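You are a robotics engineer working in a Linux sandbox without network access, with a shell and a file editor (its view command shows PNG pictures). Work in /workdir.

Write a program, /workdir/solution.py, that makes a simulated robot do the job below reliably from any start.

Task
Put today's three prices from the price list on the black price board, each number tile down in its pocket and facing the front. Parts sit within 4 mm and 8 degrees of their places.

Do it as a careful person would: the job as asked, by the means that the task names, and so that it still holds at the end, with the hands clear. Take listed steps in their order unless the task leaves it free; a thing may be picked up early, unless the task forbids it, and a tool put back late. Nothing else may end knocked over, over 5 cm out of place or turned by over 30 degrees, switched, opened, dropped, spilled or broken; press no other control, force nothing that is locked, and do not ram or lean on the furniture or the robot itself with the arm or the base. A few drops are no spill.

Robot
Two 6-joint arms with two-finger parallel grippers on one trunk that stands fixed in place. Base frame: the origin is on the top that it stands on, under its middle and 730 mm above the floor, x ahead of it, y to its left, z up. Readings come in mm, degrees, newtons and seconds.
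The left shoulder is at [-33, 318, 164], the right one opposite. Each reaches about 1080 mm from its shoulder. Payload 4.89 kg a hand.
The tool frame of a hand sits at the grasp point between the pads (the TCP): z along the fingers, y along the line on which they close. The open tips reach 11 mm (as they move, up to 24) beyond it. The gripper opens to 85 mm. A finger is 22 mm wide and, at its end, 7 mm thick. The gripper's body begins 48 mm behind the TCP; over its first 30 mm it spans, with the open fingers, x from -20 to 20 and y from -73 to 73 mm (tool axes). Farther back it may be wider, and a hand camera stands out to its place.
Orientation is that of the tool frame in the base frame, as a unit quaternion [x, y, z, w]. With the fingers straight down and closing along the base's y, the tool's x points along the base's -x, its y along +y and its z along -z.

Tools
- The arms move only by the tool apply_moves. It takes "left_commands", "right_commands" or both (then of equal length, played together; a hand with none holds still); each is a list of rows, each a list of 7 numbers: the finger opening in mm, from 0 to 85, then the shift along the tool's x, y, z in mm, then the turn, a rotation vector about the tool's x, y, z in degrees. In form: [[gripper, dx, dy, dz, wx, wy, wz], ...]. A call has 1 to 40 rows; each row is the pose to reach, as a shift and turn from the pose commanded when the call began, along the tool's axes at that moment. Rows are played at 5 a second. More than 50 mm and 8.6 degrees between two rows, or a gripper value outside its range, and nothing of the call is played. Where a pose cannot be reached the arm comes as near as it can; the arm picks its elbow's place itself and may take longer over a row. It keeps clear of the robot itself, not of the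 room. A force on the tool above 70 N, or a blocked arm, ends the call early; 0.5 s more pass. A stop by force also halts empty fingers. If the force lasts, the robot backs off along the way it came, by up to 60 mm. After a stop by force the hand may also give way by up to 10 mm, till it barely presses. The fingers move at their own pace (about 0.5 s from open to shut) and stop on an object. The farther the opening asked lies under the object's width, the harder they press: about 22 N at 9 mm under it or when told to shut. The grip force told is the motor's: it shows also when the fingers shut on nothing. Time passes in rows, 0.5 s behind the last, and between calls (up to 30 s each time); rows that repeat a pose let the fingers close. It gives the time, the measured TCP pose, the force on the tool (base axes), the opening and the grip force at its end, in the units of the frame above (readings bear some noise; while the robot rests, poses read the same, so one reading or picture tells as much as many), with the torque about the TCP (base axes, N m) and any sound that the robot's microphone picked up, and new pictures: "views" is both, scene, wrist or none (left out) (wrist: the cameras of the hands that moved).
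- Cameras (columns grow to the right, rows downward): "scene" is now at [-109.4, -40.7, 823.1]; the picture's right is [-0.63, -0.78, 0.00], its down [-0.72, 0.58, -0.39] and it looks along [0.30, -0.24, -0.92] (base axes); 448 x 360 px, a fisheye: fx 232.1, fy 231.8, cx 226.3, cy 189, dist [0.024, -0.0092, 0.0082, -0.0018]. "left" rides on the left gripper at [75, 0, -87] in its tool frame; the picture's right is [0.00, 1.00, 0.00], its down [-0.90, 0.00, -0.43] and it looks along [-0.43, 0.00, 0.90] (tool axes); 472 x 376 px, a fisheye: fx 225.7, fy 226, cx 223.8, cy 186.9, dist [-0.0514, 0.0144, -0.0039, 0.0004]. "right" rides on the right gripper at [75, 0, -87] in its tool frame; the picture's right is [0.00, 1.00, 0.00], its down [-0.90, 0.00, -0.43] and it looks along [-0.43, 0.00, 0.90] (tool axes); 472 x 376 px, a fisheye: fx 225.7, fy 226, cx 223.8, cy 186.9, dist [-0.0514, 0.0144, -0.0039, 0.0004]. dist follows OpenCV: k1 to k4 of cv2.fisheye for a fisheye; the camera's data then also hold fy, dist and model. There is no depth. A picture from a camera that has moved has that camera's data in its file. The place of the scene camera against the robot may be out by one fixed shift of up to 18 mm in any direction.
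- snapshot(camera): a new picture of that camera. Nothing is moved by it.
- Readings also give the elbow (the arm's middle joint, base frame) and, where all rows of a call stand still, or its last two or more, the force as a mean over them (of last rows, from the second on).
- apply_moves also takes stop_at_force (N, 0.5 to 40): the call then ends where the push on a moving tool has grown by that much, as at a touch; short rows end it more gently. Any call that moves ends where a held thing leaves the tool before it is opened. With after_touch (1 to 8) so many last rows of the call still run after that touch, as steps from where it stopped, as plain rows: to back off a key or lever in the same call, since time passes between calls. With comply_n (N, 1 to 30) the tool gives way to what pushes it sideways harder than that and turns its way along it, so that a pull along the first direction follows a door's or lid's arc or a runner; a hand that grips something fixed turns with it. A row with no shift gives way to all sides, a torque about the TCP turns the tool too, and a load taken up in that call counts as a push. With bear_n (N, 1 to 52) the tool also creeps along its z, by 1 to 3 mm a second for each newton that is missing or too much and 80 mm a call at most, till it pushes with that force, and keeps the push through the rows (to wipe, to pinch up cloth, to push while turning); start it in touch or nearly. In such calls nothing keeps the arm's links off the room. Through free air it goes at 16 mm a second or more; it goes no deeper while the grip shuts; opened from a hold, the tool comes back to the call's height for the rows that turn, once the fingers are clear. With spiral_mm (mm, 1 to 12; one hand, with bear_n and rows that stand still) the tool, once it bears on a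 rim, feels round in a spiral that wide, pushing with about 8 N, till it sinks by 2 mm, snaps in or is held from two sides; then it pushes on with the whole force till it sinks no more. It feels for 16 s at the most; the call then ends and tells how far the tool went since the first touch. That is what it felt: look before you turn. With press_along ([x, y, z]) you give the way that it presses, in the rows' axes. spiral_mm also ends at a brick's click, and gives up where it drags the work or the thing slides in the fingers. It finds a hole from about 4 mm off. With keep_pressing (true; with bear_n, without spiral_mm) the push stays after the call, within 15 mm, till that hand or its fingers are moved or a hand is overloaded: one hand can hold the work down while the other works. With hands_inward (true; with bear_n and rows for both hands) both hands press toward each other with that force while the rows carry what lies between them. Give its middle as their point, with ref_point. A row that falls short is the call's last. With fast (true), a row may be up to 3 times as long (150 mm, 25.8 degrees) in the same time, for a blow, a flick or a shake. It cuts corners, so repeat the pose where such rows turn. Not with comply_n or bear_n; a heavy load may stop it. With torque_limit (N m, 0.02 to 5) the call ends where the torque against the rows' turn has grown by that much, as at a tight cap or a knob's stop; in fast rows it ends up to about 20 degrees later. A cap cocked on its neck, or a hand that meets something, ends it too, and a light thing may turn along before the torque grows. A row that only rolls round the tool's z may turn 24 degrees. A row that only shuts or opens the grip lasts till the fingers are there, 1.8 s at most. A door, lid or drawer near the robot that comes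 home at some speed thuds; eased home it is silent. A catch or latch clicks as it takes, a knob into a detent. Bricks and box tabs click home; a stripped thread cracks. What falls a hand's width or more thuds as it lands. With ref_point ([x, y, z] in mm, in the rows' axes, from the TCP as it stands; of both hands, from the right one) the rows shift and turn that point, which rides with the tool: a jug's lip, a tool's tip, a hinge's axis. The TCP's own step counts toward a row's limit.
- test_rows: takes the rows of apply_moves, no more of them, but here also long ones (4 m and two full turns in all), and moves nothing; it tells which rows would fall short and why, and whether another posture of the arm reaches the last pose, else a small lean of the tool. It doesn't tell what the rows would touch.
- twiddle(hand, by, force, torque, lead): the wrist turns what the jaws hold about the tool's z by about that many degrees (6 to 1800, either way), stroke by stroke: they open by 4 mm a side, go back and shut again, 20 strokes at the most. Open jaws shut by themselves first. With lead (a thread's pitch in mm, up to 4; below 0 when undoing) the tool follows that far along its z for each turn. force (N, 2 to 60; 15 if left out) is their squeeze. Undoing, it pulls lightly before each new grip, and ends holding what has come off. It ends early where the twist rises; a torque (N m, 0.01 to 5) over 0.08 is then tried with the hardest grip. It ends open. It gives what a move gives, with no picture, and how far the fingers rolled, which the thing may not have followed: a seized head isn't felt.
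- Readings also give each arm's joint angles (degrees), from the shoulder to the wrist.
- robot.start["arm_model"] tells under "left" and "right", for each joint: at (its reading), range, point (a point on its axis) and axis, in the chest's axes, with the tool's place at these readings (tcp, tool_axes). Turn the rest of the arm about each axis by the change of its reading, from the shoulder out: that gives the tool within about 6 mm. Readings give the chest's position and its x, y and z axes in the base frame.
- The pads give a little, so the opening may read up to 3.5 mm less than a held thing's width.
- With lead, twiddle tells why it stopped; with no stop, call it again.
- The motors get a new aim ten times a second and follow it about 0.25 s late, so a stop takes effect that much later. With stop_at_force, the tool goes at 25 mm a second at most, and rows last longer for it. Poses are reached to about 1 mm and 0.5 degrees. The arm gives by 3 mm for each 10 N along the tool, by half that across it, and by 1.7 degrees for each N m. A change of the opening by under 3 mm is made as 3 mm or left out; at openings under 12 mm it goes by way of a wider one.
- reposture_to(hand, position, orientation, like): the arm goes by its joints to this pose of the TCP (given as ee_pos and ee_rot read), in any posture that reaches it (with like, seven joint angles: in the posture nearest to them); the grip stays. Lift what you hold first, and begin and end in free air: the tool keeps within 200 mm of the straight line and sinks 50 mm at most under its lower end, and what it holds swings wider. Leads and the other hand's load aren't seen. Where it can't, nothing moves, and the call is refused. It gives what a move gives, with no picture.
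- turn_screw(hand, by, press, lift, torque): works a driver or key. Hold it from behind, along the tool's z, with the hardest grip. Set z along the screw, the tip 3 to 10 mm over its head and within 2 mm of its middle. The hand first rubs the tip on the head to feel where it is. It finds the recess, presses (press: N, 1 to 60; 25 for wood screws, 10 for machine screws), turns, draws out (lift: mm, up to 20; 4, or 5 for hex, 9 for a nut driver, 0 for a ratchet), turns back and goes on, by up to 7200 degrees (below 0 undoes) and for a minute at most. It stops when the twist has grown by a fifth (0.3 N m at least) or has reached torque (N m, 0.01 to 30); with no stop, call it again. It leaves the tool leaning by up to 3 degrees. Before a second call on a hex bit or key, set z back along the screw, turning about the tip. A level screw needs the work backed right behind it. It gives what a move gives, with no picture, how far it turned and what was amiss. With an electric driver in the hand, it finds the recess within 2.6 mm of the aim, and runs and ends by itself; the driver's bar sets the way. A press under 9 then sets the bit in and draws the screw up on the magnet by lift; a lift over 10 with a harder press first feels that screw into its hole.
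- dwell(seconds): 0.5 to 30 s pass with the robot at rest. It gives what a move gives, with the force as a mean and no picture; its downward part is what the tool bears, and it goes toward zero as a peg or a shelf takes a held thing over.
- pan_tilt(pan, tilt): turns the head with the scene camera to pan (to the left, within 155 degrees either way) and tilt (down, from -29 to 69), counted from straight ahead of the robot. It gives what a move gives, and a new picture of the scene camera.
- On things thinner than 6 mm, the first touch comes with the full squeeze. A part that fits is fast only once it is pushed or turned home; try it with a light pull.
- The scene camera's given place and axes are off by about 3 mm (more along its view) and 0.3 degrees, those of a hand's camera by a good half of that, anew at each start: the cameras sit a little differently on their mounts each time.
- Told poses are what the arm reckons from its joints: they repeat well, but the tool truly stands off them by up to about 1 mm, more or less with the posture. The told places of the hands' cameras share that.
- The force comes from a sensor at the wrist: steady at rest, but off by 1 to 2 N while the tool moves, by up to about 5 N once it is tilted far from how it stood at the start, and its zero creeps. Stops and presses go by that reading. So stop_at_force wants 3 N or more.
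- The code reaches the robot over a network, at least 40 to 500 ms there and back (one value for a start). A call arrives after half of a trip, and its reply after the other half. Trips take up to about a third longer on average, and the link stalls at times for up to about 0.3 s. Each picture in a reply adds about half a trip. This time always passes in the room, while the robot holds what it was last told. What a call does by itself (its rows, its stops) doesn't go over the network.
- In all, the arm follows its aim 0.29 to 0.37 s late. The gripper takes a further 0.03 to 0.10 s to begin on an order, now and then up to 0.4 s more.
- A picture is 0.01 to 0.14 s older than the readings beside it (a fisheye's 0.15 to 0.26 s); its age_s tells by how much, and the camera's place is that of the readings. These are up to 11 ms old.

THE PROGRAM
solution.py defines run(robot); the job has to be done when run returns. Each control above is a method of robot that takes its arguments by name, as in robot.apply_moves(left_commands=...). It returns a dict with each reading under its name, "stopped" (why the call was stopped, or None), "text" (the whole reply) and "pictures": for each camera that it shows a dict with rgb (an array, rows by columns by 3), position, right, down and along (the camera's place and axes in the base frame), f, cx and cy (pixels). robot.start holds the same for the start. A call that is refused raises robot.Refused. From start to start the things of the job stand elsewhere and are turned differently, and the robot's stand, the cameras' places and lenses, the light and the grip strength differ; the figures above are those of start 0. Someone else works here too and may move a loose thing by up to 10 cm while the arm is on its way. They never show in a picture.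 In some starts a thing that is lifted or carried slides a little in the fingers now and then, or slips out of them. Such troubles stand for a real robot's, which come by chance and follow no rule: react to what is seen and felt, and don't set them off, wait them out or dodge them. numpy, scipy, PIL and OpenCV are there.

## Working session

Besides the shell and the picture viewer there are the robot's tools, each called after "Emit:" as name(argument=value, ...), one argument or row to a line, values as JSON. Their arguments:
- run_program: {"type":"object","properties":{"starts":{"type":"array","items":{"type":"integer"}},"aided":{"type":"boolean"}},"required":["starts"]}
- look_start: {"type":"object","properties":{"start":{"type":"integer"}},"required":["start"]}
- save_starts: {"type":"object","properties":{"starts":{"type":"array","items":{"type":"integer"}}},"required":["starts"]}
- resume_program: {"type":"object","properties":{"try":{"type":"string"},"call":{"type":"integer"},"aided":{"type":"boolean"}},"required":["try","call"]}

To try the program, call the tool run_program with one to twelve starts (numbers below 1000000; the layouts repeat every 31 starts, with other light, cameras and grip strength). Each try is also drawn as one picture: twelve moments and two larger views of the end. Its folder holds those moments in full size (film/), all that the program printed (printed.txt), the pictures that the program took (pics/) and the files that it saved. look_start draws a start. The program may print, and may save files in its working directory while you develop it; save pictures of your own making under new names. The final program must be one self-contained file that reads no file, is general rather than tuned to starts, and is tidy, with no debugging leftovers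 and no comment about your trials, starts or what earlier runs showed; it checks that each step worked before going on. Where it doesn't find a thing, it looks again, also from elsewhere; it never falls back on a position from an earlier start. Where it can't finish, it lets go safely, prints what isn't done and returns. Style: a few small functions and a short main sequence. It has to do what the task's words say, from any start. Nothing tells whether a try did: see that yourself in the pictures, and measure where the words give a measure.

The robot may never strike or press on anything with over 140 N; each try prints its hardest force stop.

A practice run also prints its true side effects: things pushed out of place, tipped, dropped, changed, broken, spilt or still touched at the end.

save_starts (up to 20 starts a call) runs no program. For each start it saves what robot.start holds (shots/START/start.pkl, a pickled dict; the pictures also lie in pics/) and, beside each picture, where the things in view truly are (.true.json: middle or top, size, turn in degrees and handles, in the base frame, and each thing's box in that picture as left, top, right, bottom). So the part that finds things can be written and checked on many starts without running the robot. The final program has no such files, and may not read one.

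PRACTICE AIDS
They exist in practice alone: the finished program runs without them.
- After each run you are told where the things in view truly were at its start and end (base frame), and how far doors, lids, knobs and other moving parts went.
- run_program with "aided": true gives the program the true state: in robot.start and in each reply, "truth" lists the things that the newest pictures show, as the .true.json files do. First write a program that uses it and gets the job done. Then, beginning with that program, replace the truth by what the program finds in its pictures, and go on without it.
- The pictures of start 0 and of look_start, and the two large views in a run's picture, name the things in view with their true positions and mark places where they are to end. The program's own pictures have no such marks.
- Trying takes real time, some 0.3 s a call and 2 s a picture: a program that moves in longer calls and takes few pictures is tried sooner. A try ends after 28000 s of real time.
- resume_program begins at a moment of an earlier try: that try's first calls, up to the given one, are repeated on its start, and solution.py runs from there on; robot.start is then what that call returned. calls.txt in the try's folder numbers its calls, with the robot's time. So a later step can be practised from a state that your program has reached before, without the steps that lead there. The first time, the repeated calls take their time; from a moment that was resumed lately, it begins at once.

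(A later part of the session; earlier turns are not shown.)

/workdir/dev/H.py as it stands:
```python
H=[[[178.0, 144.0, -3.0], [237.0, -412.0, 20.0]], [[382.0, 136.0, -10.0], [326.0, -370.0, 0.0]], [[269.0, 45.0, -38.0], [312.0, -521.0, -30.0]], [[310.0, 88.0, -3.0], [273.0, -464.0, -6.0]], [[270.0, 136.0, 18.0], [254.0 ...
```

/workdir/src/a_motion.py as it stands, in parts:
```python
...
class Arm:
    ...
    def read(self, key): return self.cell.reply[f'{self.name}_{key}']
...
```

Emit:
run_program(
  starts=[11,19,29,20,22,24,27,15,0,3],
  aided=true,
)

```text
start 11: the program crashed; ended at 43 s after 18 calls; force stops 0; side effects: none; picture: runs/013_start11/film.png
truly, at the start (base frame, mm): number two tile middle [85.0, 218.0, 32.0], turned -99.0 degrees; number five tile middle [266.0, -300.0, 32.0], turned -64.0 degrees; number zero tile middle [146.0, 254.0, 32.0], turned -99.0 degrees; number one tile middle [92.0, 263.0, 32.0], turned -99.0 degrees; number nine tile middle [167.0, -348.0, 32.0], turned -64.0 degrees; number zero tile middle [139.0, 209.0, 32.0], turned -99.0 degrees; number zero tile middle [132.0, 165.0, 32.0], turned -99.0 degrees; number eight tile middle [256.0, -405.0, 32.0], turned -64.0 degrees; number seven tile middle [236.0, -364.0, 32.0], turned -64.0 degrees; number five tile middle [286.0, -340.0, 32.0], turned -64.0 degrees; price list middle [383.0, 2.0, 133.0], turned -79.0 degrees; number six tile middle [305.0, -381.0, 32.0], turned -64.0 degrees; number six tile middle [217.0, -324.0, 32.0], turned -64.0 degrees; tile holder middle [236.0, -364.0, 9.0], turned -64.0 degrees
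truly, at the end (base frame, mm): number two tile middle [85.0, 218.0, 32.0], turned -99.0 degrees; number four tile middle [30.0, 227.0, 32.0], turned -99.0 degrees; number five tile middle [266.0, -300.0, 32.0], turned -64.0 degrees; number zero tile middle [146.0, 254.0, 32.0], turned -99.0 degrees; number one tile middle [92.0, 263.0, 32.0], turned -99.0 degrees; number nine tile middle [167.0, -348.0, 32.0], turned -64.0 degrees; number zero tile middle [139.0, 209.0, 32.0], turned -99.0 degrees; number zero tile middle [132.0, 165.0, 32.0], turned -99.0 degrees; number eight tile middle [256.0, -405.0, 32.0], turned -64.0 degrees; number seven tile middle [236.0, -364.0, 32.0], turned -64.0 degrees; number five tile middle [286.0, -340.0, 32.0], turned -64.0 degrees
Traceback (most recent call last):
  File "solution.py", line 459, in run
    for v in c.views(pts, eyes):
             ~~~~~~~^^^^^^^^^^^
  File "solution.py", line 420, in views
    for _ in self.arms_for(points.mean(0)):
             ~~~~~~~~~~~~~^^^^^^^^^^^^^^^^
  File "solution.py", line 386, in arms_for
    self.use(arm)
    ~~~~~~~~^^^^^
  File "solution.py", line 375, in use
    self.arm.park()
    ~~~~~~~~~~~~~^^
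  File "solution.py", line 346, in park
    self.swing(*((380, -10, 450) if self.side > 0 else (270, 157, 600)))
    ~~~~~~~~~~^^^^^^^^^^^^^^^^^^^^^^^^^^^^^^^^^^^^^^^^^^^^^^^^^^^^^^^^^^
  File "solution.py", line 342, in swing
    if not self.move(*stops):
           ~~~~~~~~~^^^^^^^^
  File "solution.py", line 317, in move
    if not self.play(part + part[-1:] * 2):
           ~~~~~~~~~^^^^^^^^^^^^^^^^^^^^^^
  File "solution.py", line 309, in play
    self.reply = self.robot.apply_moves(**self.rows(path), **options)
                 ~~~~~~~~~~~~~~~~~~~~~~^^^^^^^^^^^^^^^^^^^^^^^^^^^^^^
Refused: row 1 steps farther than a row can; nothing moved

start 19: the program crashed; ended at 37 s after 21 calls; force stops 0; side effects: none; picture: runs/013_start19/film.png
truly, at the start (base frame, mm): number two tile middle [109.0, 211.0, 32.0], turned -123.0 degrees; number five tile middle [281.0, -269.0, 32.0], turned -79.0 degrees; number zero tile middle [179.0, 218.0, 32.0], turned -123.0 degrees; number one tile middle [133.0, 248.0, 32.0], turned -123.0 degrees; number nine tile middle [173.0, -290.0, 32.0], turned -79.0 degrees; number zero tile middle [155.0, 180.0, 32.0], turned -123.0 degrees; number zero tile middle [130.0, 143.0, 32.0], turned -123.0 degrees; number eight tile middle [245.0, -368.0, 32.0], turned -79.0 degrees; number seven tile middle [236.0, -324.0, 32.0], turned -79.0 degrees; number five tile middle [290.0, -313.0, 32.0], turned -79.0 degrees; price list middle [388.0, 6.0, 133.0], turned -76.0 degrees; number six tile middle [299.0, -357.0, 32.0], turned -79.0 degrees; number six tile middle [227.0, -279.0, 32.0], turned -79.0 degrees; tile holder middle [236.0, -324.0, 9.0], turned -79.0 degrees
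truly, at the end (base frame, mm): number two tile middle [109.0, 211.0, 32.0], turned -123.0 degrees; number four tile middle [63.0, 241.0, 32.0], turned -123.0 degrees; number five tile middle [281.0, -269.0, 32.0], turned -79.0 degrees; number zero tile middle [179.0, 218.0, 32.0], turned -123.0 degrees; number one tile middle [133.0, 248.0, 32.0], turned -123.0 degrees; number nine tile middle [173.0, -290.0, 32.0], turned -79.0 degrees; number zero tile middle [155.0, 180.0, 32.0], turned -123.0 degrees; number zero tile middle [130.0, 143.0, 32.0], turned -123.0 degrees; number eight tile middle [245.0, -368.0, 32.0], turned -79.0 degrees; number seven tile middle [236.0, -324.0, 32.0], turned -79.0 degrees; number five tile middle [290.0, -313.0, 32.0], turned -79.0 degrees; number three tile middle [84.0, 173.0, 32.0], turned -123.0 degrees; tile holder middle [109.0, 211.0, 9.0], turned -123.0 degrees; number three tile middle [87.0, 278.0, 32.0], turned -123.0 degrees; price list middle [388.0, 6.0, 133.0], turned -76.0 degrees
Traceback (most recent call last):
  File "solution.py", line 459, in run
    for v in c.views(pts, eyes):
             ~~~~~~~^^^^^^^^^^^
  File "solution.py", line 420, in views
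    for _ in self.arms_for(points.mean(0)):
             ~~~~~~~~~~~~~^^^^^^^^^^^^^^^^
  File "solution.py", line 386, in arms_for
    self.use(arm)
    ~~~~~~~~^^^^^
  File "solution.py", line 375, in use
    self.arm.park()
    ~~~~~~~~~~~~~^^
  File "solution.py", line 346, in park
    self.swing(*((380, -10, 450) if self.side > 0 else (270, 157, 600)))
    ~~~~~~~~~~^^^^^^^^^^^^^^^^^^^^^^^^^^^^^^^^^^^^^^^^^^^^^^^^^^^^^^^^^^
  File "solution.py", line 342, in swing
    if not self.move(*stops):
           ~~~~~~~~~^^^^^^^^
  File "solution.py", line 317, in move
    if not self.play(part + part[-1:] * 2):
           ~~~~~~~~~^^^^^^^^^^^^^^^^^^^^^^
  File "solution.py", line 309, in play
    self.reply = self.robot.apply_moves(**self.rows(path), **options)
                 ~~~~~~~~~~~~~~~~~~~~~~^^^^^^^^^^^^^^^^^^^^^^^^^^^^^^
Refused: row 1 steps farther than a row can; nothing moved

start 29: the program ran to its end; ended at 88 s after 66 calls; force stops 0; side effects: none; picture: runs/013_start29/film.png
truly, at the start (base frame, mm): number two tile middle [190.0, 45.0, 32.0], turned -117.0 degrees; number four tile middle [141.0, 70.0, 32.0], turned -117.0 degrees; number five tile middle [280.0, -459.0, 32.0], turned -87.0 degrees; number zero tile middle [259.0, 61.0, 32.0], turned -117.0 degrees; number one tile middle [210.0, 86.0, 32.0], turned -117.0 degrees; number nine tile middle [170.0, -464.0, 32.0], turned -87.0 degrees; number zero tile middle [239.0, 21.0, 32.0], turned -117.0 degrees; number zero tile middle [219.0, -20.0, 32.0], turned -117.0 degrees; number eight tile middle [230.0, -552.0, 32.0], turned -87.0 degrees; number seven tile middle [227.0, -507.0, 32.0], turned -87.0 degrees; number five tile middle [282.0, -504.0, 32.0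], turned -87.0 degrees; price list middle [510.0, -152.0, 133.0], turned -94.0 degrees; number three tile middle [170.0, 5.0, 32.0], turned -117.0 degrees; tile holder middle [190.0, 45.0, 9.0], turned -117.0 degrees; number three tile middle [161.0, 110.0, 32.0], turned -117.0 degrees
truly, at the end (base frame, mm): number two tile middle [190.0, 45.0, 32.0], turned -117.0 degrees; number four tile middle [141.0, 70.0, 32.0], turned -117.0 degrees; number five tile middle [280.0, -459.0, 32.0], turned -87.0 degrees; number zero tile middle [259.0, 61.0, 32.0], turned -117.0 degrees; number one tile middle [210.0, 86.0, 32.0], turned -117.0 degrees; number nine tile middle [170.0, -464.0, 32.0], turned -87.0 degrees; number zero tile middle [239.0, 21.0, 32.0], turned -117.0 degrees; number zero tile middle [219.0, -20.0, 32.0], turned -117.0 degrees; number eight tile middle [230.0, -552.0, 32.0], turned -87.0 degrees; number seven tile middle [227.0, -507.0, 32.0], turned -87.0 degrees; number five tile middle [282.0, -504.0, 32.0], turned -87.0 degrees; price list middle [510.0, -152.0, 133.0], turned -94.0 degrees; number three tile middle [170.0, 5.0, 32.0], turned -117.0 degrees; tile holder middle [190.0, 45.0, 9.0], turned -117.0 degrees; number six tile middle [225.0, -462.0, 32.0], turned -87.0 degrees; number three tile middle [161.0, 110.0, 32.0], turned -117.0 degrees

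start 20: the program ran to its end; ended at 91 s after 80 calls; force stops 0; side effects: none; picture: runs/013_start20/film.png
truly, at the start (base frame, mm): number two tile middle [351.0, 22.0, 32.0], turned -78.0 degrees; number four tile middle [298.0, 10.0, 32.0], turned -78.0 degrees; number five tile middle [304.0, -496.0, 32.0], turned -101.0 degrees; number zero tile middle [396.0, 77.0, 32.0], turned -78.0 degrees; number one tile middle [342.0, 66.0, 32.0], turned -78.0 degrees; number nine tile middle [196.0, -474.0, 32.0], turned -101.0 degrees; number zero tile middle [405.0, 33.0, 32.0], turned -78.0 degrees; number zero tile middle [415.0, -11.0, 32.0], turned -78.0 degrees; number eight tile middle [232.0, -573.0, 32.0], turned -101.0 degrees; number seven tile middle [241.0, -529.0, 32.0], turned -101.0 degrees; number five tile middle [295.0, -540.0, 32.0], turned -101.0 degrees; number three tile middle [361.0, -22.0, 32.0], turned -78.0 degrees; tile holder middle [351.0, 22.0, 9.0], turned -78.0 degrees; number three tile middle [288.0, 54.0, 32.0], turned -78.0 degrees; price list middle [497.0, -331.0, 133.0], turned -103.0 degrees; number six tile middle [286.0, -584.0, 32.0], turned -101.0 degrees
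truly, at the end (base frame, mm): number two tile middle [351.0, 22.0, 32.0], turned -78.0 degrees; number four tile middle [298.0, 10.0, 32.0], turned -78.0 degrees; number five tile middle [304.0, -496.0, 32.0], turned -101.0 degrees; number zero tile middle [396.0, 77.0, 32.0], turned -78.0 degrees; number one tile middle [342.0, 66.0, 32.0], turned -78.0 degrees; number nine tile middle [196.0, -474.0, 32.0], turned -101.0 degrees; number zero tile middle [405.0, 33.0, 32.0], turned -78.0 degrees; number zero tile middle [415.0, -11.0, 32.0], turned -78.0 degrees; number eight tile middle [232.0, -573.0, 32.0], turned -101.0 degrees; number seven tile middle [241.0, -529.0, 32.0], turned -101.0 degrees; number five tile middle [295.0, -540.0, 32.0], turned -101.0 degrees; number three tile middle [361.0, -22.0, 32.0], turned -78.0 degrees; price list middle [497.0, -331.0, 133.0], turned -103.0 degrees; tile holder middle [351.0, 22.0, 9.0], turned -78.0 degrees; number three tile middle [288.0, 54.0, 32.0], turned -78.0 degrees; number six tile middle [250.0, -485.0, 32.0], turned -101.0 degrees

start 22: the program ran to its end; ended at 83 s after 47 calls; force stops 0; side effects: none; picture: runs/013_start22/film.png
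truly, at the start (base frame, mm): number two tile middle [262.0, 69.0, 32.0], turned -93.0 degrees; number four tile middle [207.0, 72.0, 32.0], turned -93.0 degrees; number five tile middle [317.0, -425.0, 32.0], turned -60.0 degrees; number zero tile middle [319.0, 111.0, 32.0], turned -93.0 degrees; number one tile middle [264.0, 114.0, 32.0], turned -93.0 degrees; number nine tile middle [222.0, -480.0, 32.0], turned -60.0 degrees; number zero tile middle [317.0, 66.0, 32.0], turned -93.0 degrees; number zero tile middle [314.0, 21.0, 32.0], turned -93.0 degrees; number eight tile middle [314.0, -531.0, 32.0], turned -60.0 degrees; number seven tile middle [292.0, -492.0, 32.0], turned -60.0 degrees; number five tile middle [340.0, -464.0, 32.0], turned -60.0 degrees; number three tile middle [259.0, 24.0, 32.0], turned -93.0 degrees; price list middle [576.0, -217.0, 133.0], turned -98.0 degrees; tile holder middle [262.0, 69.0, 9.0], turned -93.0 degrees; number three tile middle [209.0, 117.0, 32.0], turned -93.0 degrees
truly, at the end (base frame, mm): number two tile middle [262.0, 69.0, 32.0], turned -93.0 degrees; number four tile middle [207.0, 72.0, 32.0], turned -93.0 degrees; number five tile middle [317.0, -425.0, 32.0], turned -60.0 degrees; number zero tile middle [319.0, 111.0, 32.0], turned -93.0 degrees; number one tile middle [264.0, 114.0, 32.0], turned -93.0 degrees; number nine tile middle [222.0, -480.0, 32.0], turned -60.0 degrees; number zero tile middle [317.0, 66.0, 32.0], turned -93.0 degrees; number zero tile middle [314.0, 21.0, 32.0], turned -93.0 degrees; number eight tile middle [314.0, -531.0, 32.0], turned -60.0 degrees; number seven tile middle [292.0, -492.0, 32.0], turned -60.0 degrees; number five tile middle [340.0, -464.0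, 32.0], turned -60.0 degrees; number three tile middle [259.0, 24.0, 32.0], turned -93.0 degrees; price list middle [576.0, -217.0, 133.0], turned -98.0 degrees; number six tile middle [270.0, -453.0, 32.0], turned -60.0 degrees; tile holder middle [262.0, 69.0, 9.0], turned -93.0 degrees; tile holder middle [292.0, -492.0, 9.0], turned -60.0 degrees

start 24: the program ran to its end; ended at 83 s after 49 calls; force stops 0; side effects: none; picture: runs/013_start24/film.png
truly, at the start (base frame, mm): number two tile middle [254.0, 17.0, 32.0], turned -62.0 degrees; number four tile middle [205.0, -8.0, 32.0], turned -62.0 degrees; number five tile middle [358.0, -523.0, 32.0], turned -88.0 degrees; number zero tile middle [282.0, 82.0, 32.0], turned -62.0 degrees; number one tile middle [233.0, 57.0, 32.0], turned -62.0 degrees; number nine tile middle [248.0, -527.0, 32.0], turned -88.0 degrees; number zero tile middle [303.0, 43.0, 32.0], turned -62.0 degrees; number zero tile middle [324.0, 3.0, 32.0], turned -62.0 degrees; number eight tile middle [307.0, -615.0, 32.0], turned -88.0 degrees; number seven tile middle [305.0, -570.0, 32.0], turned -88.0 degrees; number five tile middle [360.0, -568.0, 32.0], turned -88.0 degrees; price list middle [524.0, -208.0, 133.0], turned -93.0 degrees; number three tile middle [275.0, -23.0, 32.0], turned -62.0 degrees; tile holder middle [254.0, 17.0, 9.0], turned -62.0 degrees
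truly, at the end (base frame, mm): number two tile middle [254.0, 17.0, 32.0], turned -62.0 degrees; number four tile middle [205.0, -8.0, 32.0], turned -62.0 degrees; number five tile middle [358.0, -523.0, 32.0], turned -88.0 degrees; number zero tile middle [282.0, 82.0, 32.0], turned -62.0 degrees; number one tile middle [233.0, 57.0, 32.0], turned -62.0 degrees; number nine tile middle [248.0, -527.0, 32.0], turned -88.0 degrees; number zero tile middle [303.0, 43.0, 32.0], turned -62.0 degrees; number zero tile middle [324.0, 3.0, 32.0], turned -62.0 degrees; number eight tile middle [307.0, -615.0, 32.0], turned -88.0 degrees; number seven tile middle [305.0, -570.0, 32.0], turned -88.0 degrees; number five tile middle [360.0, -568.0, 32.0], turned -88.0 degrees; number three tile middle [275.0, -23.0, 32.0], turned -62.0 degrees; price list middle [524.0, -208.0, 133.0], turned -93.0 degrees; tile holder middle [254.0, 17.0, 9.0], turned -62.0 degrees; number three tile middle [184.0, 31.0, 32.0], turned -62.0 degrees; number six tile middle [303.0, -525.0, 32.0], turned -88.0 degrees

start 27: the program ran to its end; ended at 98 s after 55 calls; force stops 0; side effects: none; picture: runs/013_start27/film.png
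truly, at the start (base frame, mm): number two tile middle [151.0, 170.0, 32.0], turned -109.0 degrees; number five tile middle [345.0, -258.0, 32.0], turned -94.0 degrees; number zero tile middle [218.0, 195.0, 32.0], turned -109.0 degrees; number one tile middle [166.0, 213.0, 32.0], turned -109.0 degrees; number nine tile middle [236.0, -250.0, 32.0], turned -94.0 degrees; number zero tile middle [203.0, 152.0, 32.0], turned -109.0 degrees; number zero tile middle [189.0, 110.0, 32.0], turned -109.0 degrees; number eight tile middle [284.0, -344.0, 32.0], turned -94.0 degrees; number seven tile middle [287.0, -299.0, 32.0], turned -94.0 degrees; number five tile middle [342.0, -303.0, 32.0], turned -94.0 degrees; price list middle [545.0, 25.0, 133.0], turned -107.0 degrees; number six tile middle [338.0, -348.0, 32.0], turned -94.0 degrees; number six tile middle [290.0, -254.0, 32.0], turned -94.0 degrees; tile holder middle [287.0, -299.0, 9.0], turned -94.0 degrees
truly, at the end (base frame, mm): number two tile middle [151.0, 170.0, 32.0], turned -109.0 degrees; number four tile middle [99.0, 188.0, 32.0], turned -109.0 degrees; number five tile middle [345.0, -258.0, 32.0], turned -94.0 degrees; number zero tile middle [218.0, 195.0, 32.0], turned -109.0 degrees; number one tile middle [166.0, 213.0, 32.0], turned -109.0 degrees; number nine tile middle [236.0, -250.0, 32.0], turned -94.0 degrees; number zero tile middle [203.0, 152.0, 32.0], turned -109.0 degrees; number zero tile middle [189.0, 110.0, 32.0], turned -109.0 degrees; number eight tile middle [284.0, -344.0, 32.0], turned -94.0 degrees; number seven tile middle [287.0, -299.0, 32.0], turned -94.0 degrees; number five tile middle [342.0, -303.0, 32.0], turned -94.0 degrees; number three tile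 middle [137.0, 128.0, 32.0], turned -109.0 degrees; tile holder middle [151.0, 170.0, 9.0], turned -109.0 degrees; price list middle [545.0, 25.0, 133.0], turned -107.0 degrees; number six tile middle [290.0, -254.0, 32.0], turned -94.0 degrees; number three tile middle [114.0, 231.0, 32.0], turned -109.0 degrees

start 15: the program ran to its end; ended at 91 s after 54 calls; force stops 0; side effects: none; picture: runs/013_start15/film.png
truly, at the start (base frame, mm): number two tile middle [393.0, 170.0, 32.0], turned -98.0 degrees; number four tile middle [338.0, 177.0, 32.0], turned -98.0 degrees; number five tile middle [311.0, -371.0, 32.0], turned -121.0 degrees; number zero tile middle [453.0, 207.0, 32.0], turned -98.0 degrees; number one tile middle [399.0, 214.0, 32.0], turned -98.0 degrees; number nine tile middle [216.0, -315.0, 32.0], turned -121.0 degrees; number zero tile middle [447.0, 162.0, 32.0], turned -98.0 degrees; number zero tile middle [441.0, 118.0, 32.0], turned -98.0 degrees; number eight tile middle [217.0, -420.0, 32.0], turned -121.0 degrees; number seven tile middle [240.0, -382.0, 32.0], turned -121.0 degrees; number five tile middle [287.0, -410.0, 32.0], turned -121.0 degrees; price list middle [527.0, -200.0, 133.0], turned -86.0 degrees; number three tile middle [387.0, 125.0, 32.0], turned -98.0 degrees; tile holder middle [393.0, 170.0, 9.0], turned -98.0 degrees; number three tile middle [344.0, 222.0, 32.0], turned -98.0 degrees; number six tile middle [264.0, -449.0, 32.0], turned -121.0 degrees
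truly, at the end (base frame, mm): number two tile middle [393.0, 170.0, 32.0], turned -98.0 degrees; number four tile middle [338.0, 177.0, 32.0], turned -98.0 degrees; number five tile middle [311.0, -371.0, 32.0], turned -121.0 degrees; number zero tile middle [453.0, 207.0, 32.0], turned -98.0 degrees; number one tile middle [399.0, 214.0, 32.0], turned -98.0 degrees; number nine tile middle [216.0, -315.0, 32.0], turned -121.0 degrees; number zero tile middle [447.0, 162.0, 32.0], turned -98.0 degrees; number zero tile middle [441.0, 118.0, 32.0], turned -98.0 degrees; number eight tile middle [217.0, -420.0, 32.0], turned -121.0 degrees; number seven tile middle [240.0, -382.0, 32.0], turned -121.0 degrees; number five tile middle [287.0, -410.0, 32.0], turned -121.0 degrees; number three tile middle [387.0, 125.0, 32.0], turned -98.0 degrees; price list middle [527.0, -200.0, 133.0], turned -86.0 degrees; number six tile middle [264.0, -343.0, 32.0], turned -121.0 degrees; tile holder middle [393.0, 170.0, 9.0], turned -98.0 degrees; tile holder middle [240.0, -382.0, 9.0], turned -121.0 degrees

start 0: the program ran to its end; ended at 101 s after 70 calls; force stops 0; side effects: none; picture: runs/013_start0/film.png
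truly, at the start (base frame, mm): number two tile middle [178.0, 144.0, 32.0], turned -93.0 degrees; number four tile middle [123.0, 147.0, 32.0], turned -93.0 degrees; number five tile middle [273.0, -351.0, 32.0], turned -70.0 degrees; number zero tile middle [235.0, 187.0, 32.0], turned -93.0 degrees; number one tile middle [180.0, 189.0, 32.0], turned -93.0 degrees; number nine tile middle [170.0, -389.0, 32.0], turned -70.0 degrees; number zero tile middle [233.0, 142.0, 32.0], turned -93.0 degrees; number zero tile middle [231.0, 97.0, 32.0], turned -93.0 degrees; number eight tile middle [252.0, -454.0, 32.0], turned -70.0 degrees; number seven tile middle [237.0, -412.0, 32.0], turned -70.0 degrees; number five tile middle [288.0, -393.0, 32.0], turned -70.0 degrees; price list middle [578.0, -98.0, 133.0], turned -98.0 degrees; number three tile middle [176.0, 99.0, 32.0], turned -93.0 degrees; tile holder middle [178.0, 144.0, 9.0], turned -93.0 degrees
truly, at the end (base frame, mm): number two tile middle [178.0, 144.0, 32.0], turned -93.0 degrees; number four tile middle [123.0, 147.0, 32.0], turned -93.0 degrees; number five tile middle [273.0, -351.0, 32.0], turned -70.0 degrees; number zero tile middle [235.0, 187.0, 32.0], turned -93.0 degrees; number one tile middle [180.0, 189.0, 32.0], turned -93.0 degrees; number zero tile middle [233.0, 142.0, 32.0], turned -93.0 degrees; number zero tile middle [231.0, 97.0, 32.0], turned -93.0 degrees; number five tile middle [288.0, -393.0, 32.0], turned -70.0 degrees; number three tile middle [176.0, 99.0, 32.0], turned -93.0 degrees; tile holder middle [178.0, 144.0, 9.0], turned -93.0 degrees; price list middle [578.0, -98.0, 133.0], turned -98.0 degrees; number six tile middle [221.0, -370.0, 32.0], turned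 -70.0 degrees; number three tile middle [125.0, 192.0, 32.0], turned -93.0 degrees; tile holder middle [237.0, -412.0, 9.0], turned -70.0 degrees; number six tile middle [304.0, -435.0, 32.0], turned -70.0 degrees

start 3: the program ran to its end; ended at 85 s after 68 calls; force stops 0; side effects: none; picture: runs/013_start3/film.png
truly, at the start (base frame, mm): number two tile middle [310.0, 88.0, 32.0], turned -93.0 degrees; number four tile middle [256.0, 91.0, 32.0], turned -93.0 degrees; number five tile middle [332.0, -425.0, 32.0], turned -96.0 degrees; number zero tile middle [368.0, 130.0, 32.0], turned -93.0 degrees; number one tile middle [313.0, 133.0, 32.0], turned -93.0 degrees; number nine tile middle [223.0, -414.0, 32.0], turned -96.0 degrees; number zero tile middle [365.0, 85.0, 32.0], turned -93.0 degrees; number zero tile middle [363.0, 40.0, 32.0], turned -93.0 degrees; number eight tile middle [268.0, -509.0, 32.0], turned -96.0 degrees; number seven tile middle [273.0, -464.0, 32.0], turned -96.0 degrees; number five tile middle [327.0, -470.0, 32.0], turned -96.0 degrees; number three tile middle [308.0, 43.0, 32.0], turned -93.0 degrees; tile holder middle [310.0, 88.0, 9.0], turned -93.0 degrees; number three tile middle [258.0, 136.0, 32.0], turned -93.0 degrees; price list middle [532.0, -301.0, 133.0], turned -77.0 degrees
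truly, at the end (base frame, mm): number two tile middle [310.0, 88.0, 32.0], turned -93.0 degrees; number four tile middle [256.0, 91.0, 32.0], turned -93.0 degrees; number five tile middle [332.0, -425.0, 32.0], turned -96.0 degrees; number zero tile middle [368.0, 130.0, 32.0], turned -93.0 degrees; number one tile middle [313.0, 133.0, 32.0], turned -93.0 degrees; number nine tile middle [223.0, -414.0, 32.0], turned -96.0 degrees; number zero tile middle [365.0, 85.0, 32.0], turned -93.0 degrees; number zero tile middle [363.0, 40.0, 32.0], turned -93.0 degrees; number eight tile middle [268.0, -509.0, 32.0], turned -96.0 degrees; number seven tile middle [273.0, -464.0, 32.0], turned -96.0 degrees; number five tile middle [327.0, -470.0, 32.0], turned -96.0 degrees; number six tile middle [278.0, -419.0, 32.0], turned -96.0 degrees; number three tile middle [308.0, 43.0, 32.0], turned -93.0 degrees; price list middle [532.0, -301.0, 133.0], turned -77.0 degrees; tile holder middle [273.0, -464.0, 9.0], turned -96.0 degrees; tile holder middle [310.0, 88.0, 9.0], turned -93.0 degrees
```

```bash
cd /workdir; cat runs/013_start11/notes.txt; tail -8 runs/013_start11/calls.txt | cut -c1-300; for s in 19 29 20 22 24 27 15 0 3; do echo "== $s $(python3 -c "exec(open('dev/H.py').read()); print(H[$s])")"; tail -n +2 runs/013_start$s/notes.txt | sed 's/\.[0-9]*,/,/g' | cut -c1-110; done
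```

```text
[[95.5, -185.8, 0.5], [245.4, -351.0, 27.0], [90.4, 229.9, -8.9], [364.3, 10.9, 11.1]]
holder left [-43.1, 250.6, 196.1] 25.22 [90.4, 229.9, -8.9] [82.0, 219.4, -9.0] 0.86 25.1
holder left [-35.3, 181.8, 196.5] 24.67 [82.0, 219.4, -9.0] [86.0, 217.6, -9.2] 0.81 32.3
holder left [-15.3, 314.7, 194.9] 25.01 [86.0, 217.6, -9.2] [83.0, 220.2, -9.2] 0.89 38.9
10 30.4 s apply_moves
11 32.3 s apply_moves
12 32.4 s snapshot
13 32.8 s test_rows
14 37.6 s apply_moves
15 38.9 s apply_moves
16 39.0 s snapshot
17 42.7 s apply_moves
== 19 [[109.0, 211.0, -33.0], [236.0, -324.0, 11.0]]
holder left [-1, 272, 195.5] 25.06 [114, 201, -31.7] [104, 211, -33.1] 0.88 25.4
holder left [-22, 205, 195.0] 50.15 [104, 211, -33.1] [104, 211, -32.9] 0.85 29.2
holder left [-9, 149, 195.8] 49.66 [104, 211, -32.9] [105, 210, -33.7] 0.87 34.1
== 29 [[190.0, 45.0, -27.0], [227.0, -507.0, 3.0]]
holder left [69, 105, 195.8] 50.26 [190, 45, -26.9] [188, 46, -27.0] 0.88 27.7
holder left [55, 37, 195.7] 24.8 [188, 46, -27.0] [188, 44, -26.6] 0.89 32.1
holder left [116, 158, 195.9] 25.1 [188, 44, -26.6] [189, 47, -26.6] 0.89 39.5
holder right [122, -581, 196.7] 49.94 [232, -505, 3.7] [225, -507, 2.4] 0.43 60.1
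holder right [161, -621, 196.1] 25.06 [225, -507, 2.4] [228, -507, 1.7] 0.75 65.4
holder right [83, -604, 249.2] 25.12 [228, -507, 1.7] [226, -509, 1.8] 0.59 70.8
card right [296, -231, 323.5] 25.07 [482, -147, -5.5] [488, -152, -1.4] 0.72 78.4
card right [317, -149, 316.7] 25.1 [488, -152, -1.4] [491, -167, 1.4] 0.69 81.3
board right [221, -290, 249.3] 0.11 [241, -350, 1.3] [237, -346, -0.3] 0.85 84.7
board right [237, -246, 248.0] 0.26 [237, -346, -0.3] [238, -346, -0.2] 0.87 87.8
== 20 [[351.0, 22.0, 12.0], [241.0, -529.0, -11.0]]
holder left [189, 521, 194.8] 24.86 [126, 401, -62.3] [155, 436, -58.7] 0.15 32.5
holder left [134, 581, 250.4] 24.85 [155, 436, -58.7] [166, 446, -52.5] 0.17 38.5
holder left [209, 560, 249.9] 24.96 [166, 446, -52.5] [155, 462, -66.4] 0.15 42.9
holder left [219, -8, 195.9] 49.97 [350, 20, 12.8] [352, 23, 12.5] 0.82 51.1
holder left [252, -71, 195.5] 25.09 [352, 23, 12.5] [352, 22, 12.1] 0.87 55.6
holder left [221, 60, 196.2] 50.13 [352, 22, 12.1] [352, 23, 12.3] 0.88 60.1
card right [279, -383, 324.5] 25.27 [475, -325, -12.9] [474, -324, -12.3] 0.73 80.8
card right [312, -305, 316.5] 24.78 [474, -324, -12.3] [473, -329, -12.1] 0.73 83.9
board right [218, -291, 248.5] 0.26 [238, -351, 0.6] [237, -346, 0.1] 0.86 87.9
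board right [234, -247, 247.4] 0.16 [237, -346, 0.1] [238, -347, 0.2] 0.87 91.1
== 22 [[262.0, 69.0, -3.0], [292.0, -492.0, 30.0]]
holder left [130, 70, 196.3] 24.91 [267, 61, -3.3] [259, 71, -3.0] 0.89 27.9
holder left [146, 1, 195.8] 25.11 [259, 71, -3.0] [261, 67, -3.4] 0.83 35.3
holder left [153, 135, 195.7] 24.99 [261, 67, -3.4] [259, 71, -3.2] 0.86 42.3
holder right [182, -557, 195.1] 24.9 [299, -491, 29.9] [291, -491, 30.0] 0.77 60.2
holder right [232, -609, 195.5] 50.03 [291, -491, 30.0] [291, -492, 29.7] 0.77 63.4
holder right [287, -626, 195.8] 25.45 [291, -492, 29.7] [291, -490, 29.1] 0.73 68.2
card right [364, -291, 322.3] 24.87 [552, -215, -6.9] [549, -214, -6.2] 0.74 73.2
card right [388, -211, 317.3] 25.22 [549, -214, -6.2] [549, -219, -6.3] 0.75 76.1
board right [226, -289, 248.5] 0.16 [245, -351, 0.9] [237, -348, 0.0] 0.8 79.5
board right [242, -247, 248.3] 0.34 [237, -348, 0.0] [237, -347, 0.0] 0.8 82.5
== 24 [[254.0, 17.0, 28.0], [305.0, -570.0, 2.0]]
holder left [135, -39, 195.6] 24.98 [254, 23, 27.8] [256, 15, 27.6] 0.87 28.2
holder left [181, -91, 196.2] 25.1 [256, 15, 27.6] [249, 15, 27.3] 0.83 35.3
holder left [119, 28, 195.1] 25.01 [249, 15, 27.3] [255, 14, 27.9] 0.87 41.8
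holder right [175, -574, 197.0] 25.08 [309, -567, 2.6] [304, -570, 2.3] 0.8 60.1
holder right [194, -641, 195.0] 50.33 [304, -570, 2.3] [304, -570, 2.2] 0.82 63.2
holder right [237, -681, 196.4] 24.66 [304, -570, 2.2] [303, -570, 2.0] 0.81 67.7
card right [314, -298, 324.0] 24.99 [495, -201, -1.2] [498, -208, -1.7] 0.74 74.3
card right [330, -213, 318.0] 24.9 [498, -208, -1.7] [498, -214, -2.1] 0.75 77.2
board right [171, -333, 247.0] 0.16 [190, -393, 0.5] [187, -398, 0.0] 0.84 80.4
board right [186, -289, 248.8] 0.11 [187, -398, 0.0] [187, -399, 0.2] 0.84 83.3
== 27 [[151.0, 170.0, -19.0], [287.0, -299.0, -4.0]]
holder left [39, 226, 195.7] 24.87 [166, 181, -19.2] [148, 171, -18.9] 0.87 26.5
holder left [33, 156, 195.5] 25.26 [148, 171, -18.9] [152, 168, -19.4] 0.88 35.4
holder left [56, 103, 196.1] 25.0 [152, 168, -19.4] [150, 168, -19.4] 0.87 43.2
holder right [165, -280, 196.4] 24.93 [301, -288, -3.6] [287, -297, -4.6] 0.84 64.2
holder right [189, -213, 194.9] 49.82 [287, -297, -4.6] [287, -297, -4.4] 0.84 70.2
holder right [230, -174, 195.9] 25.28 [287, -297, -4.4] [286, -300, -4.5] 0.86 79.4
card right [332, 3, 324.1] 25.02 [532, 44, -18.0] [522, 30, -14.3] 0.72 84.7
card right [371, 79, 316.6] 24.95 [522, 30, -14.3] [522, 28, -15.0] 0.73 88.6
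board right [235, -79, 248.3] 0.16 [255, -139, 0.8] [238, -128, -0.1] 0.73 93.3
board right [250, -35, 247.4] 24.75 [238, -128, -0.1] [238, -138, -0.2] 0.76 97.3
== 15 [[393.0, 170.0, -8.0], [240.0, -382.0, -31.0]]
holder left [249, 181, 195.9] 24.98 [383, 163, -7.4] [390, 169, -7.7] 0.89 24.5
holder left [258, 111, 195.4] 25.1 [390, 169, -7.7] [391, 168, -8.0] 0.88 32.5
holder left [275, 245, 195.5] 25.1 [391, 168, -8.0] [391, 169, -7.8] 0.89 40.2
holder right [116, -317, 193.9] 25.18 [230, -383, -30.5] [240, -384, -30.5] 0.8 59.1
holder right [164, -265, 195.6] 50.18 [240, -384, -30.5] [241, -384, -30.5] 0.8 64.1
holder right [220, -249, 195.9] 25.34 [241, -384, -30.5] [237, -381, -31.0] 0.72 71.0
card right [319, -308, 323.0] 24.86 [492, -201, 2.1] [499, -202, 6.7] 0.75 75.5
card right [329, -224, 316.7] 25.18 [499, -202, 6.7] [504, -215, 5.5] 0.73 83.1
board right [209, -193, 248.8] 0.16 [227, -253, -0.0] [239, -250, 0.0] 0.82 86.9
board right [225, -150, 247.2] 0.16 [239, -250, 0.0] [237, -251, 0.2] 0.82 90.3
== 0 [[178.0, 144.0, -3.0], [237.0, -412.0, 20.0]]
holder left [30, 160, 197.7] 25.01 [166, 154, -2.6] [175, 145, -2.5] 0.88 28.5
holder left [46, 90, 196.2] 24.82 [175, 145, -2.5] [179, 144, -2.8] 0.83 36.6
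holder left [52, 226, 196.4] 25.06 [179, 144, -2.8] [176, 146, -2.5] 0.86 43.9
holder right [198, -532, 196.1] 25.02 [228, -400, 22.0] [237, -413, 20.7] 0.73 67.2
holder right [114, -327, 195.3] 25.06 [237, -413, 20.7] [238, -411, 20.2] 0.76 72.8
holder right [118, -542, 249.3] 24.88 [238, -411, 20.2] [179, -308, 36.2] 0.11 82.4
card right [350, -159, 323.3] 25.1 [539, -81, -7.0] [553, -94, -6.1] 0.74 90.6
card right [374, -79, 317.1] 25.01 [553, -94, -6.1] [551, -98, -6.1] 0.75 93.6
board right [208, -179, 247.4] 0.11 [228, -239, 0.9] [238, -247, -0.2] 0.84 97.4
board right [222, -136, 248.0] 0.11 [238, -247, -0.2] [238, -248, 0.0] 0.85 100.8
== 3 [[310.0, 88.0, -3.0], [273.0, -464.0, -6.0]]
holder left [184, 92, 197.1] 24.76 [319, 85, -3.6] [307, 86, -3.3] 0.89 27.4
holder left [199, 25, 195.6] 49.94 [307, 86, -3.3] [307, 86, -3.4] 0.87 30.7
holder left [206, 161, 195.8] 25.06 [307, 86, -3.4] [307, 87, -3.4] 0.88 34.0
holder right [195, -567, 196.1] 24.88 [284, -466, -6.1] [272, -464, -6.7] 0.72 56.0
holder right [219, -349, 195.1] 25.29 [272, -464, -6.7] [272, -464, -6.8] 0.75 60.6
holder right [139, -360, 250.3] 24.88 [272, -464, -6.8] [272, -464, -6.6] 0.73 65.9
card right [366, -424, 323.3] 24.75 [531, -306, 6.4] [507, -309, 15.0] 0.75 70.8
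card right [370, -341, 316.8] 25.12 [507, -309, 15.0] [509, -308, 14.2] 0.75 78.0
board right [228, -290, 248.3] 0.46 [246, -351, 0.7] [238, -348, 0.1] 0.85 81.7
board right [243, -246, 248.4] 25.1 [238, -348, 0.1] [238, -348, -0.1] 0.85 84.6
```

```bash
cd /workdir && ls -la . src dev runs | head -150 && wc -l src/*.py dev/*.py
```

```text
.:
total 60
drwxr-xr-x  9 agent agent  4096 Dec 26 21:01 .
drwxr-xr-x 22 root  root   4096 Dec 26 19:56 ..
drwxr-xr-x  2 agent agent  4096 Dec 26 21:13 dev
drwxr-xr-x  2 agent agent  4096 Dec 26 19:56 pics
drwxr-xr-x 44 agent agent  4096 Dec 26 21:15 runs
drwxr-xr-x 33 agent agent  4096 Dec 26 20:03 shots
-rw-r--r--  1 agent agent 20916 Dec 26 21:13 solution.py
drwxr-xr-x  2 agent agent  4096 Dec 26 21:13 src
drwxr-xr-x  3 agent agent  4096 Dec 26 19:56 start0
drwxr-xr-x  2 agent agent  4096 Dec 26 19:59 view

dev:
total 64
drwxr-xr-x 2 agent agent 4096 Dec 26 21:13 .
drwxr-xr-x 9 agent agent 4096 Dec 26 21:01 ..
-rw-r--r-- 1 agent agent 1454 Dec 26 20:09 H.py
-rw-r--r-- 1 agent agent 1577 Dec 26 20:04 base.py
-rw-r--r-- 1 agent agent 1023 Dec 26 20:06 cam.py
-rw-r--r-- 1 agent agent 1589 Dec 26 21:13 e1.py
-rw-r--r-- 1 agent agent  414 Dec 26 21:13 harness.py
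-rw-r--r-- 1 agent agent 1235 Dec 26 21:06 lib.py
-rw-r--r-- 1 agent agent  588 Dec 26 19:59 mont.py
-rw-r--r-- 1 agent agent 2320 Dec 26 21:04 p1.py
-rw-r--r-- 1 agent agent 1455 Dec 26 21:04 p2.py
-rw-r--r-- 1 agent agent  991 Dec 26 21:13 p3.py
-rw-r--r-- 1 agent agent  434 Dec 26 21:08 p4.py
-rw-r--r-- 1 agent agent  829 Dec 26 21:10 p5.py
-rw-r--r-- 1 agent agent  594 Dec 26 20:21 showreach.py
-rw-r--r-- 1 agent agent  327 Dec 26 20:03 truth.py

runs:
total 176
drwxr-xr-x 44 agent agent 4096 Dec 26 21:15 .
drwxr-xr-x  9 agent agent 4096 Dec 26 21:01 ..
drwxr-xr-x  3 agent agent 4096 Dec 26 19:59 002_start1
drwxr-xr-x  4 agent agent 4096 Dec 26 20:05 004_start0
drwxr-xr-x  4 agent agent 4096 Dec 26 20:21 005_start0
drwxr-xr-x  4 agent agent 4096 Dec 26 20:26 006_start0
drwxr-xr-x  4 agent agent 4096 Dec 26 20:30 007_start0
drwxr-xr-x  4 agent agent 4096 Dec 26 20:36 008_start1
drwxr-xr-x  4 agent agent 4096 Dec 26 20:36 008_start10
drwxr-xr-x  4 agent agent 4096 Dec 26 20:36 008_start12
drwxr-xr-x  4 agent agent 4096 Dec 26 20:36 008_start13
drwxr-xr-x  4 agent agent 4096 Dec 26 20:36 008_start2
drwxr-xr-x  4 agent agent 4096 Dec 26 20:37 008_start3
drwxr-xr-x  4 agent agent 4096 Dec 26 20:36 008_start4
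drwxr-xr-x  4 agent agent 4096 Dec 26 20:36 008_start5
drwxr-xr-x  4 agent agent 4096 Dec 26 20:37 008_start6
drwxr-xr-x  4 agent agent 4096 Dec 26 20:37 008_start7
drwxr-xr-x  4 agent agent 4096 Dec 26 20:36 008_start8
drwxr-xr-x  4 agent agent 4096 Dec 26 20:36 008_start9
drwxr-xr-x  4 agent agent 4096 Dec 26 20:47 009_start0
drwxr-xr-x  4 agent agent 4096 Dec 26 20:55 010_start0
drwxr-xr-x  4 agent agent 4096 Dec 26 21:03 011_start0
drwxr-xr-x  4 agent agent 4096 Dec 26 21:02 011_start1
drwxr-xr-x  4 agent agent 4096 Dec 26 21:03 011_start10
drwxr-xr-x  4 agent agent 4096 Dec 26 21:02 011_start11
drwxr-xr-x  4 agent agent 4096 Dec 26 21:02 011_start2
drwxr-xr-x  4 agent agent 4096 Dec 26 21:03 011_start3
drwxr-xr-x  4 agent agent 4096 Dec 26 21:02 011_start4
drwxr-xr-x  4 agent agent 4096 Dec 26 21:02 011_start5
drwxr-xr-x  4 agent agent 4096 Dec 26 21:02 011_start6
drwxr-xr-x  4 agent agent 4096 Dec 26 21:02 011_start7
drwxr-xr-x  4 agent agent 4096 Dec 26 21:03 011_start8
drwxr-xr-x  4 agent agent 4096 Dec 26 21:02 011_start9
drwxr-xr-x  4 agent agent 4096 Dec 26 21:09 012_start1
drwxr-xr-x  4 agent agent 4096 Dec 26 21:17 013_start0
drwxr-xr-x  4 agent agent 4096 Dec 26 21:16 013_start11
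drwxr-xr-x  4 agent agent 4096 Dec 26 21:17 013_start15
drwxr-xr-x  4 agent agent 4096 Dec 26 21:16 013_start19
drwxr-xr-x  4 agent agent 4096 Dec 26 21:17 013_start20
drwxr-xr-x  4 agent agent 4096 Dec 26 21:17 013_start22
drwxr-xr-x  4 agent agent 4096 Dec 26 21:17 013_start24
drwxr-xr-x  4 agent agent 4096 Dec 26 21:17 013_start27
drwxr-xr-x  4 agent agent 4096 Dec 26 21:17 013_start29
drwxr-xr-x  4 agent agent 4096 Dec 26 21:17 013_start3

src:
total 44
drwxr-xr-x 2 agent agent 4096 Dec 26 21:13 .
drwxr-xr-x 9 agent agent 4096 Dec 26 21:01 ..
-rw-r--r-- 1 agent agent 2854 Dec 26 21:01 a_motion.py
-rw-r--r-- 1 agent agent 5601 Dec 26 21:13 arm.py
-rw-r--r-- 1 agent agent 4213 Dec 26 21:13 cell.py
-rw-r--r-- 1 agent agent 2430 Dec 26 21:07 geo.py
-rw-r--r-- 1 agent agent 1312 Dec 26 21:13 things.py
-rw-r--r-- 1 agent agent 5357 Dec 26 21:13 view.py
   62 src/a_motion.py
  139 src/arm.py
   94 src/cell.py
   76 src/geo.py
   29 src/things.py
  107 src/view.py
    1 dev/H.py
   27 dev/base.py
   19 dev/cam.py
   23 dev/e1.py
    7 dev/harness.py
   23 dev/lib.py
   12 dev/mont.py
   46 dev/p1.py
   25 dev/p2.py
   17 dev/p3.py
   10 dev/p4.py
   15 dev/p5.py
   13 dev/showreach.py
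    8 dev/truth.py
  753 total
```

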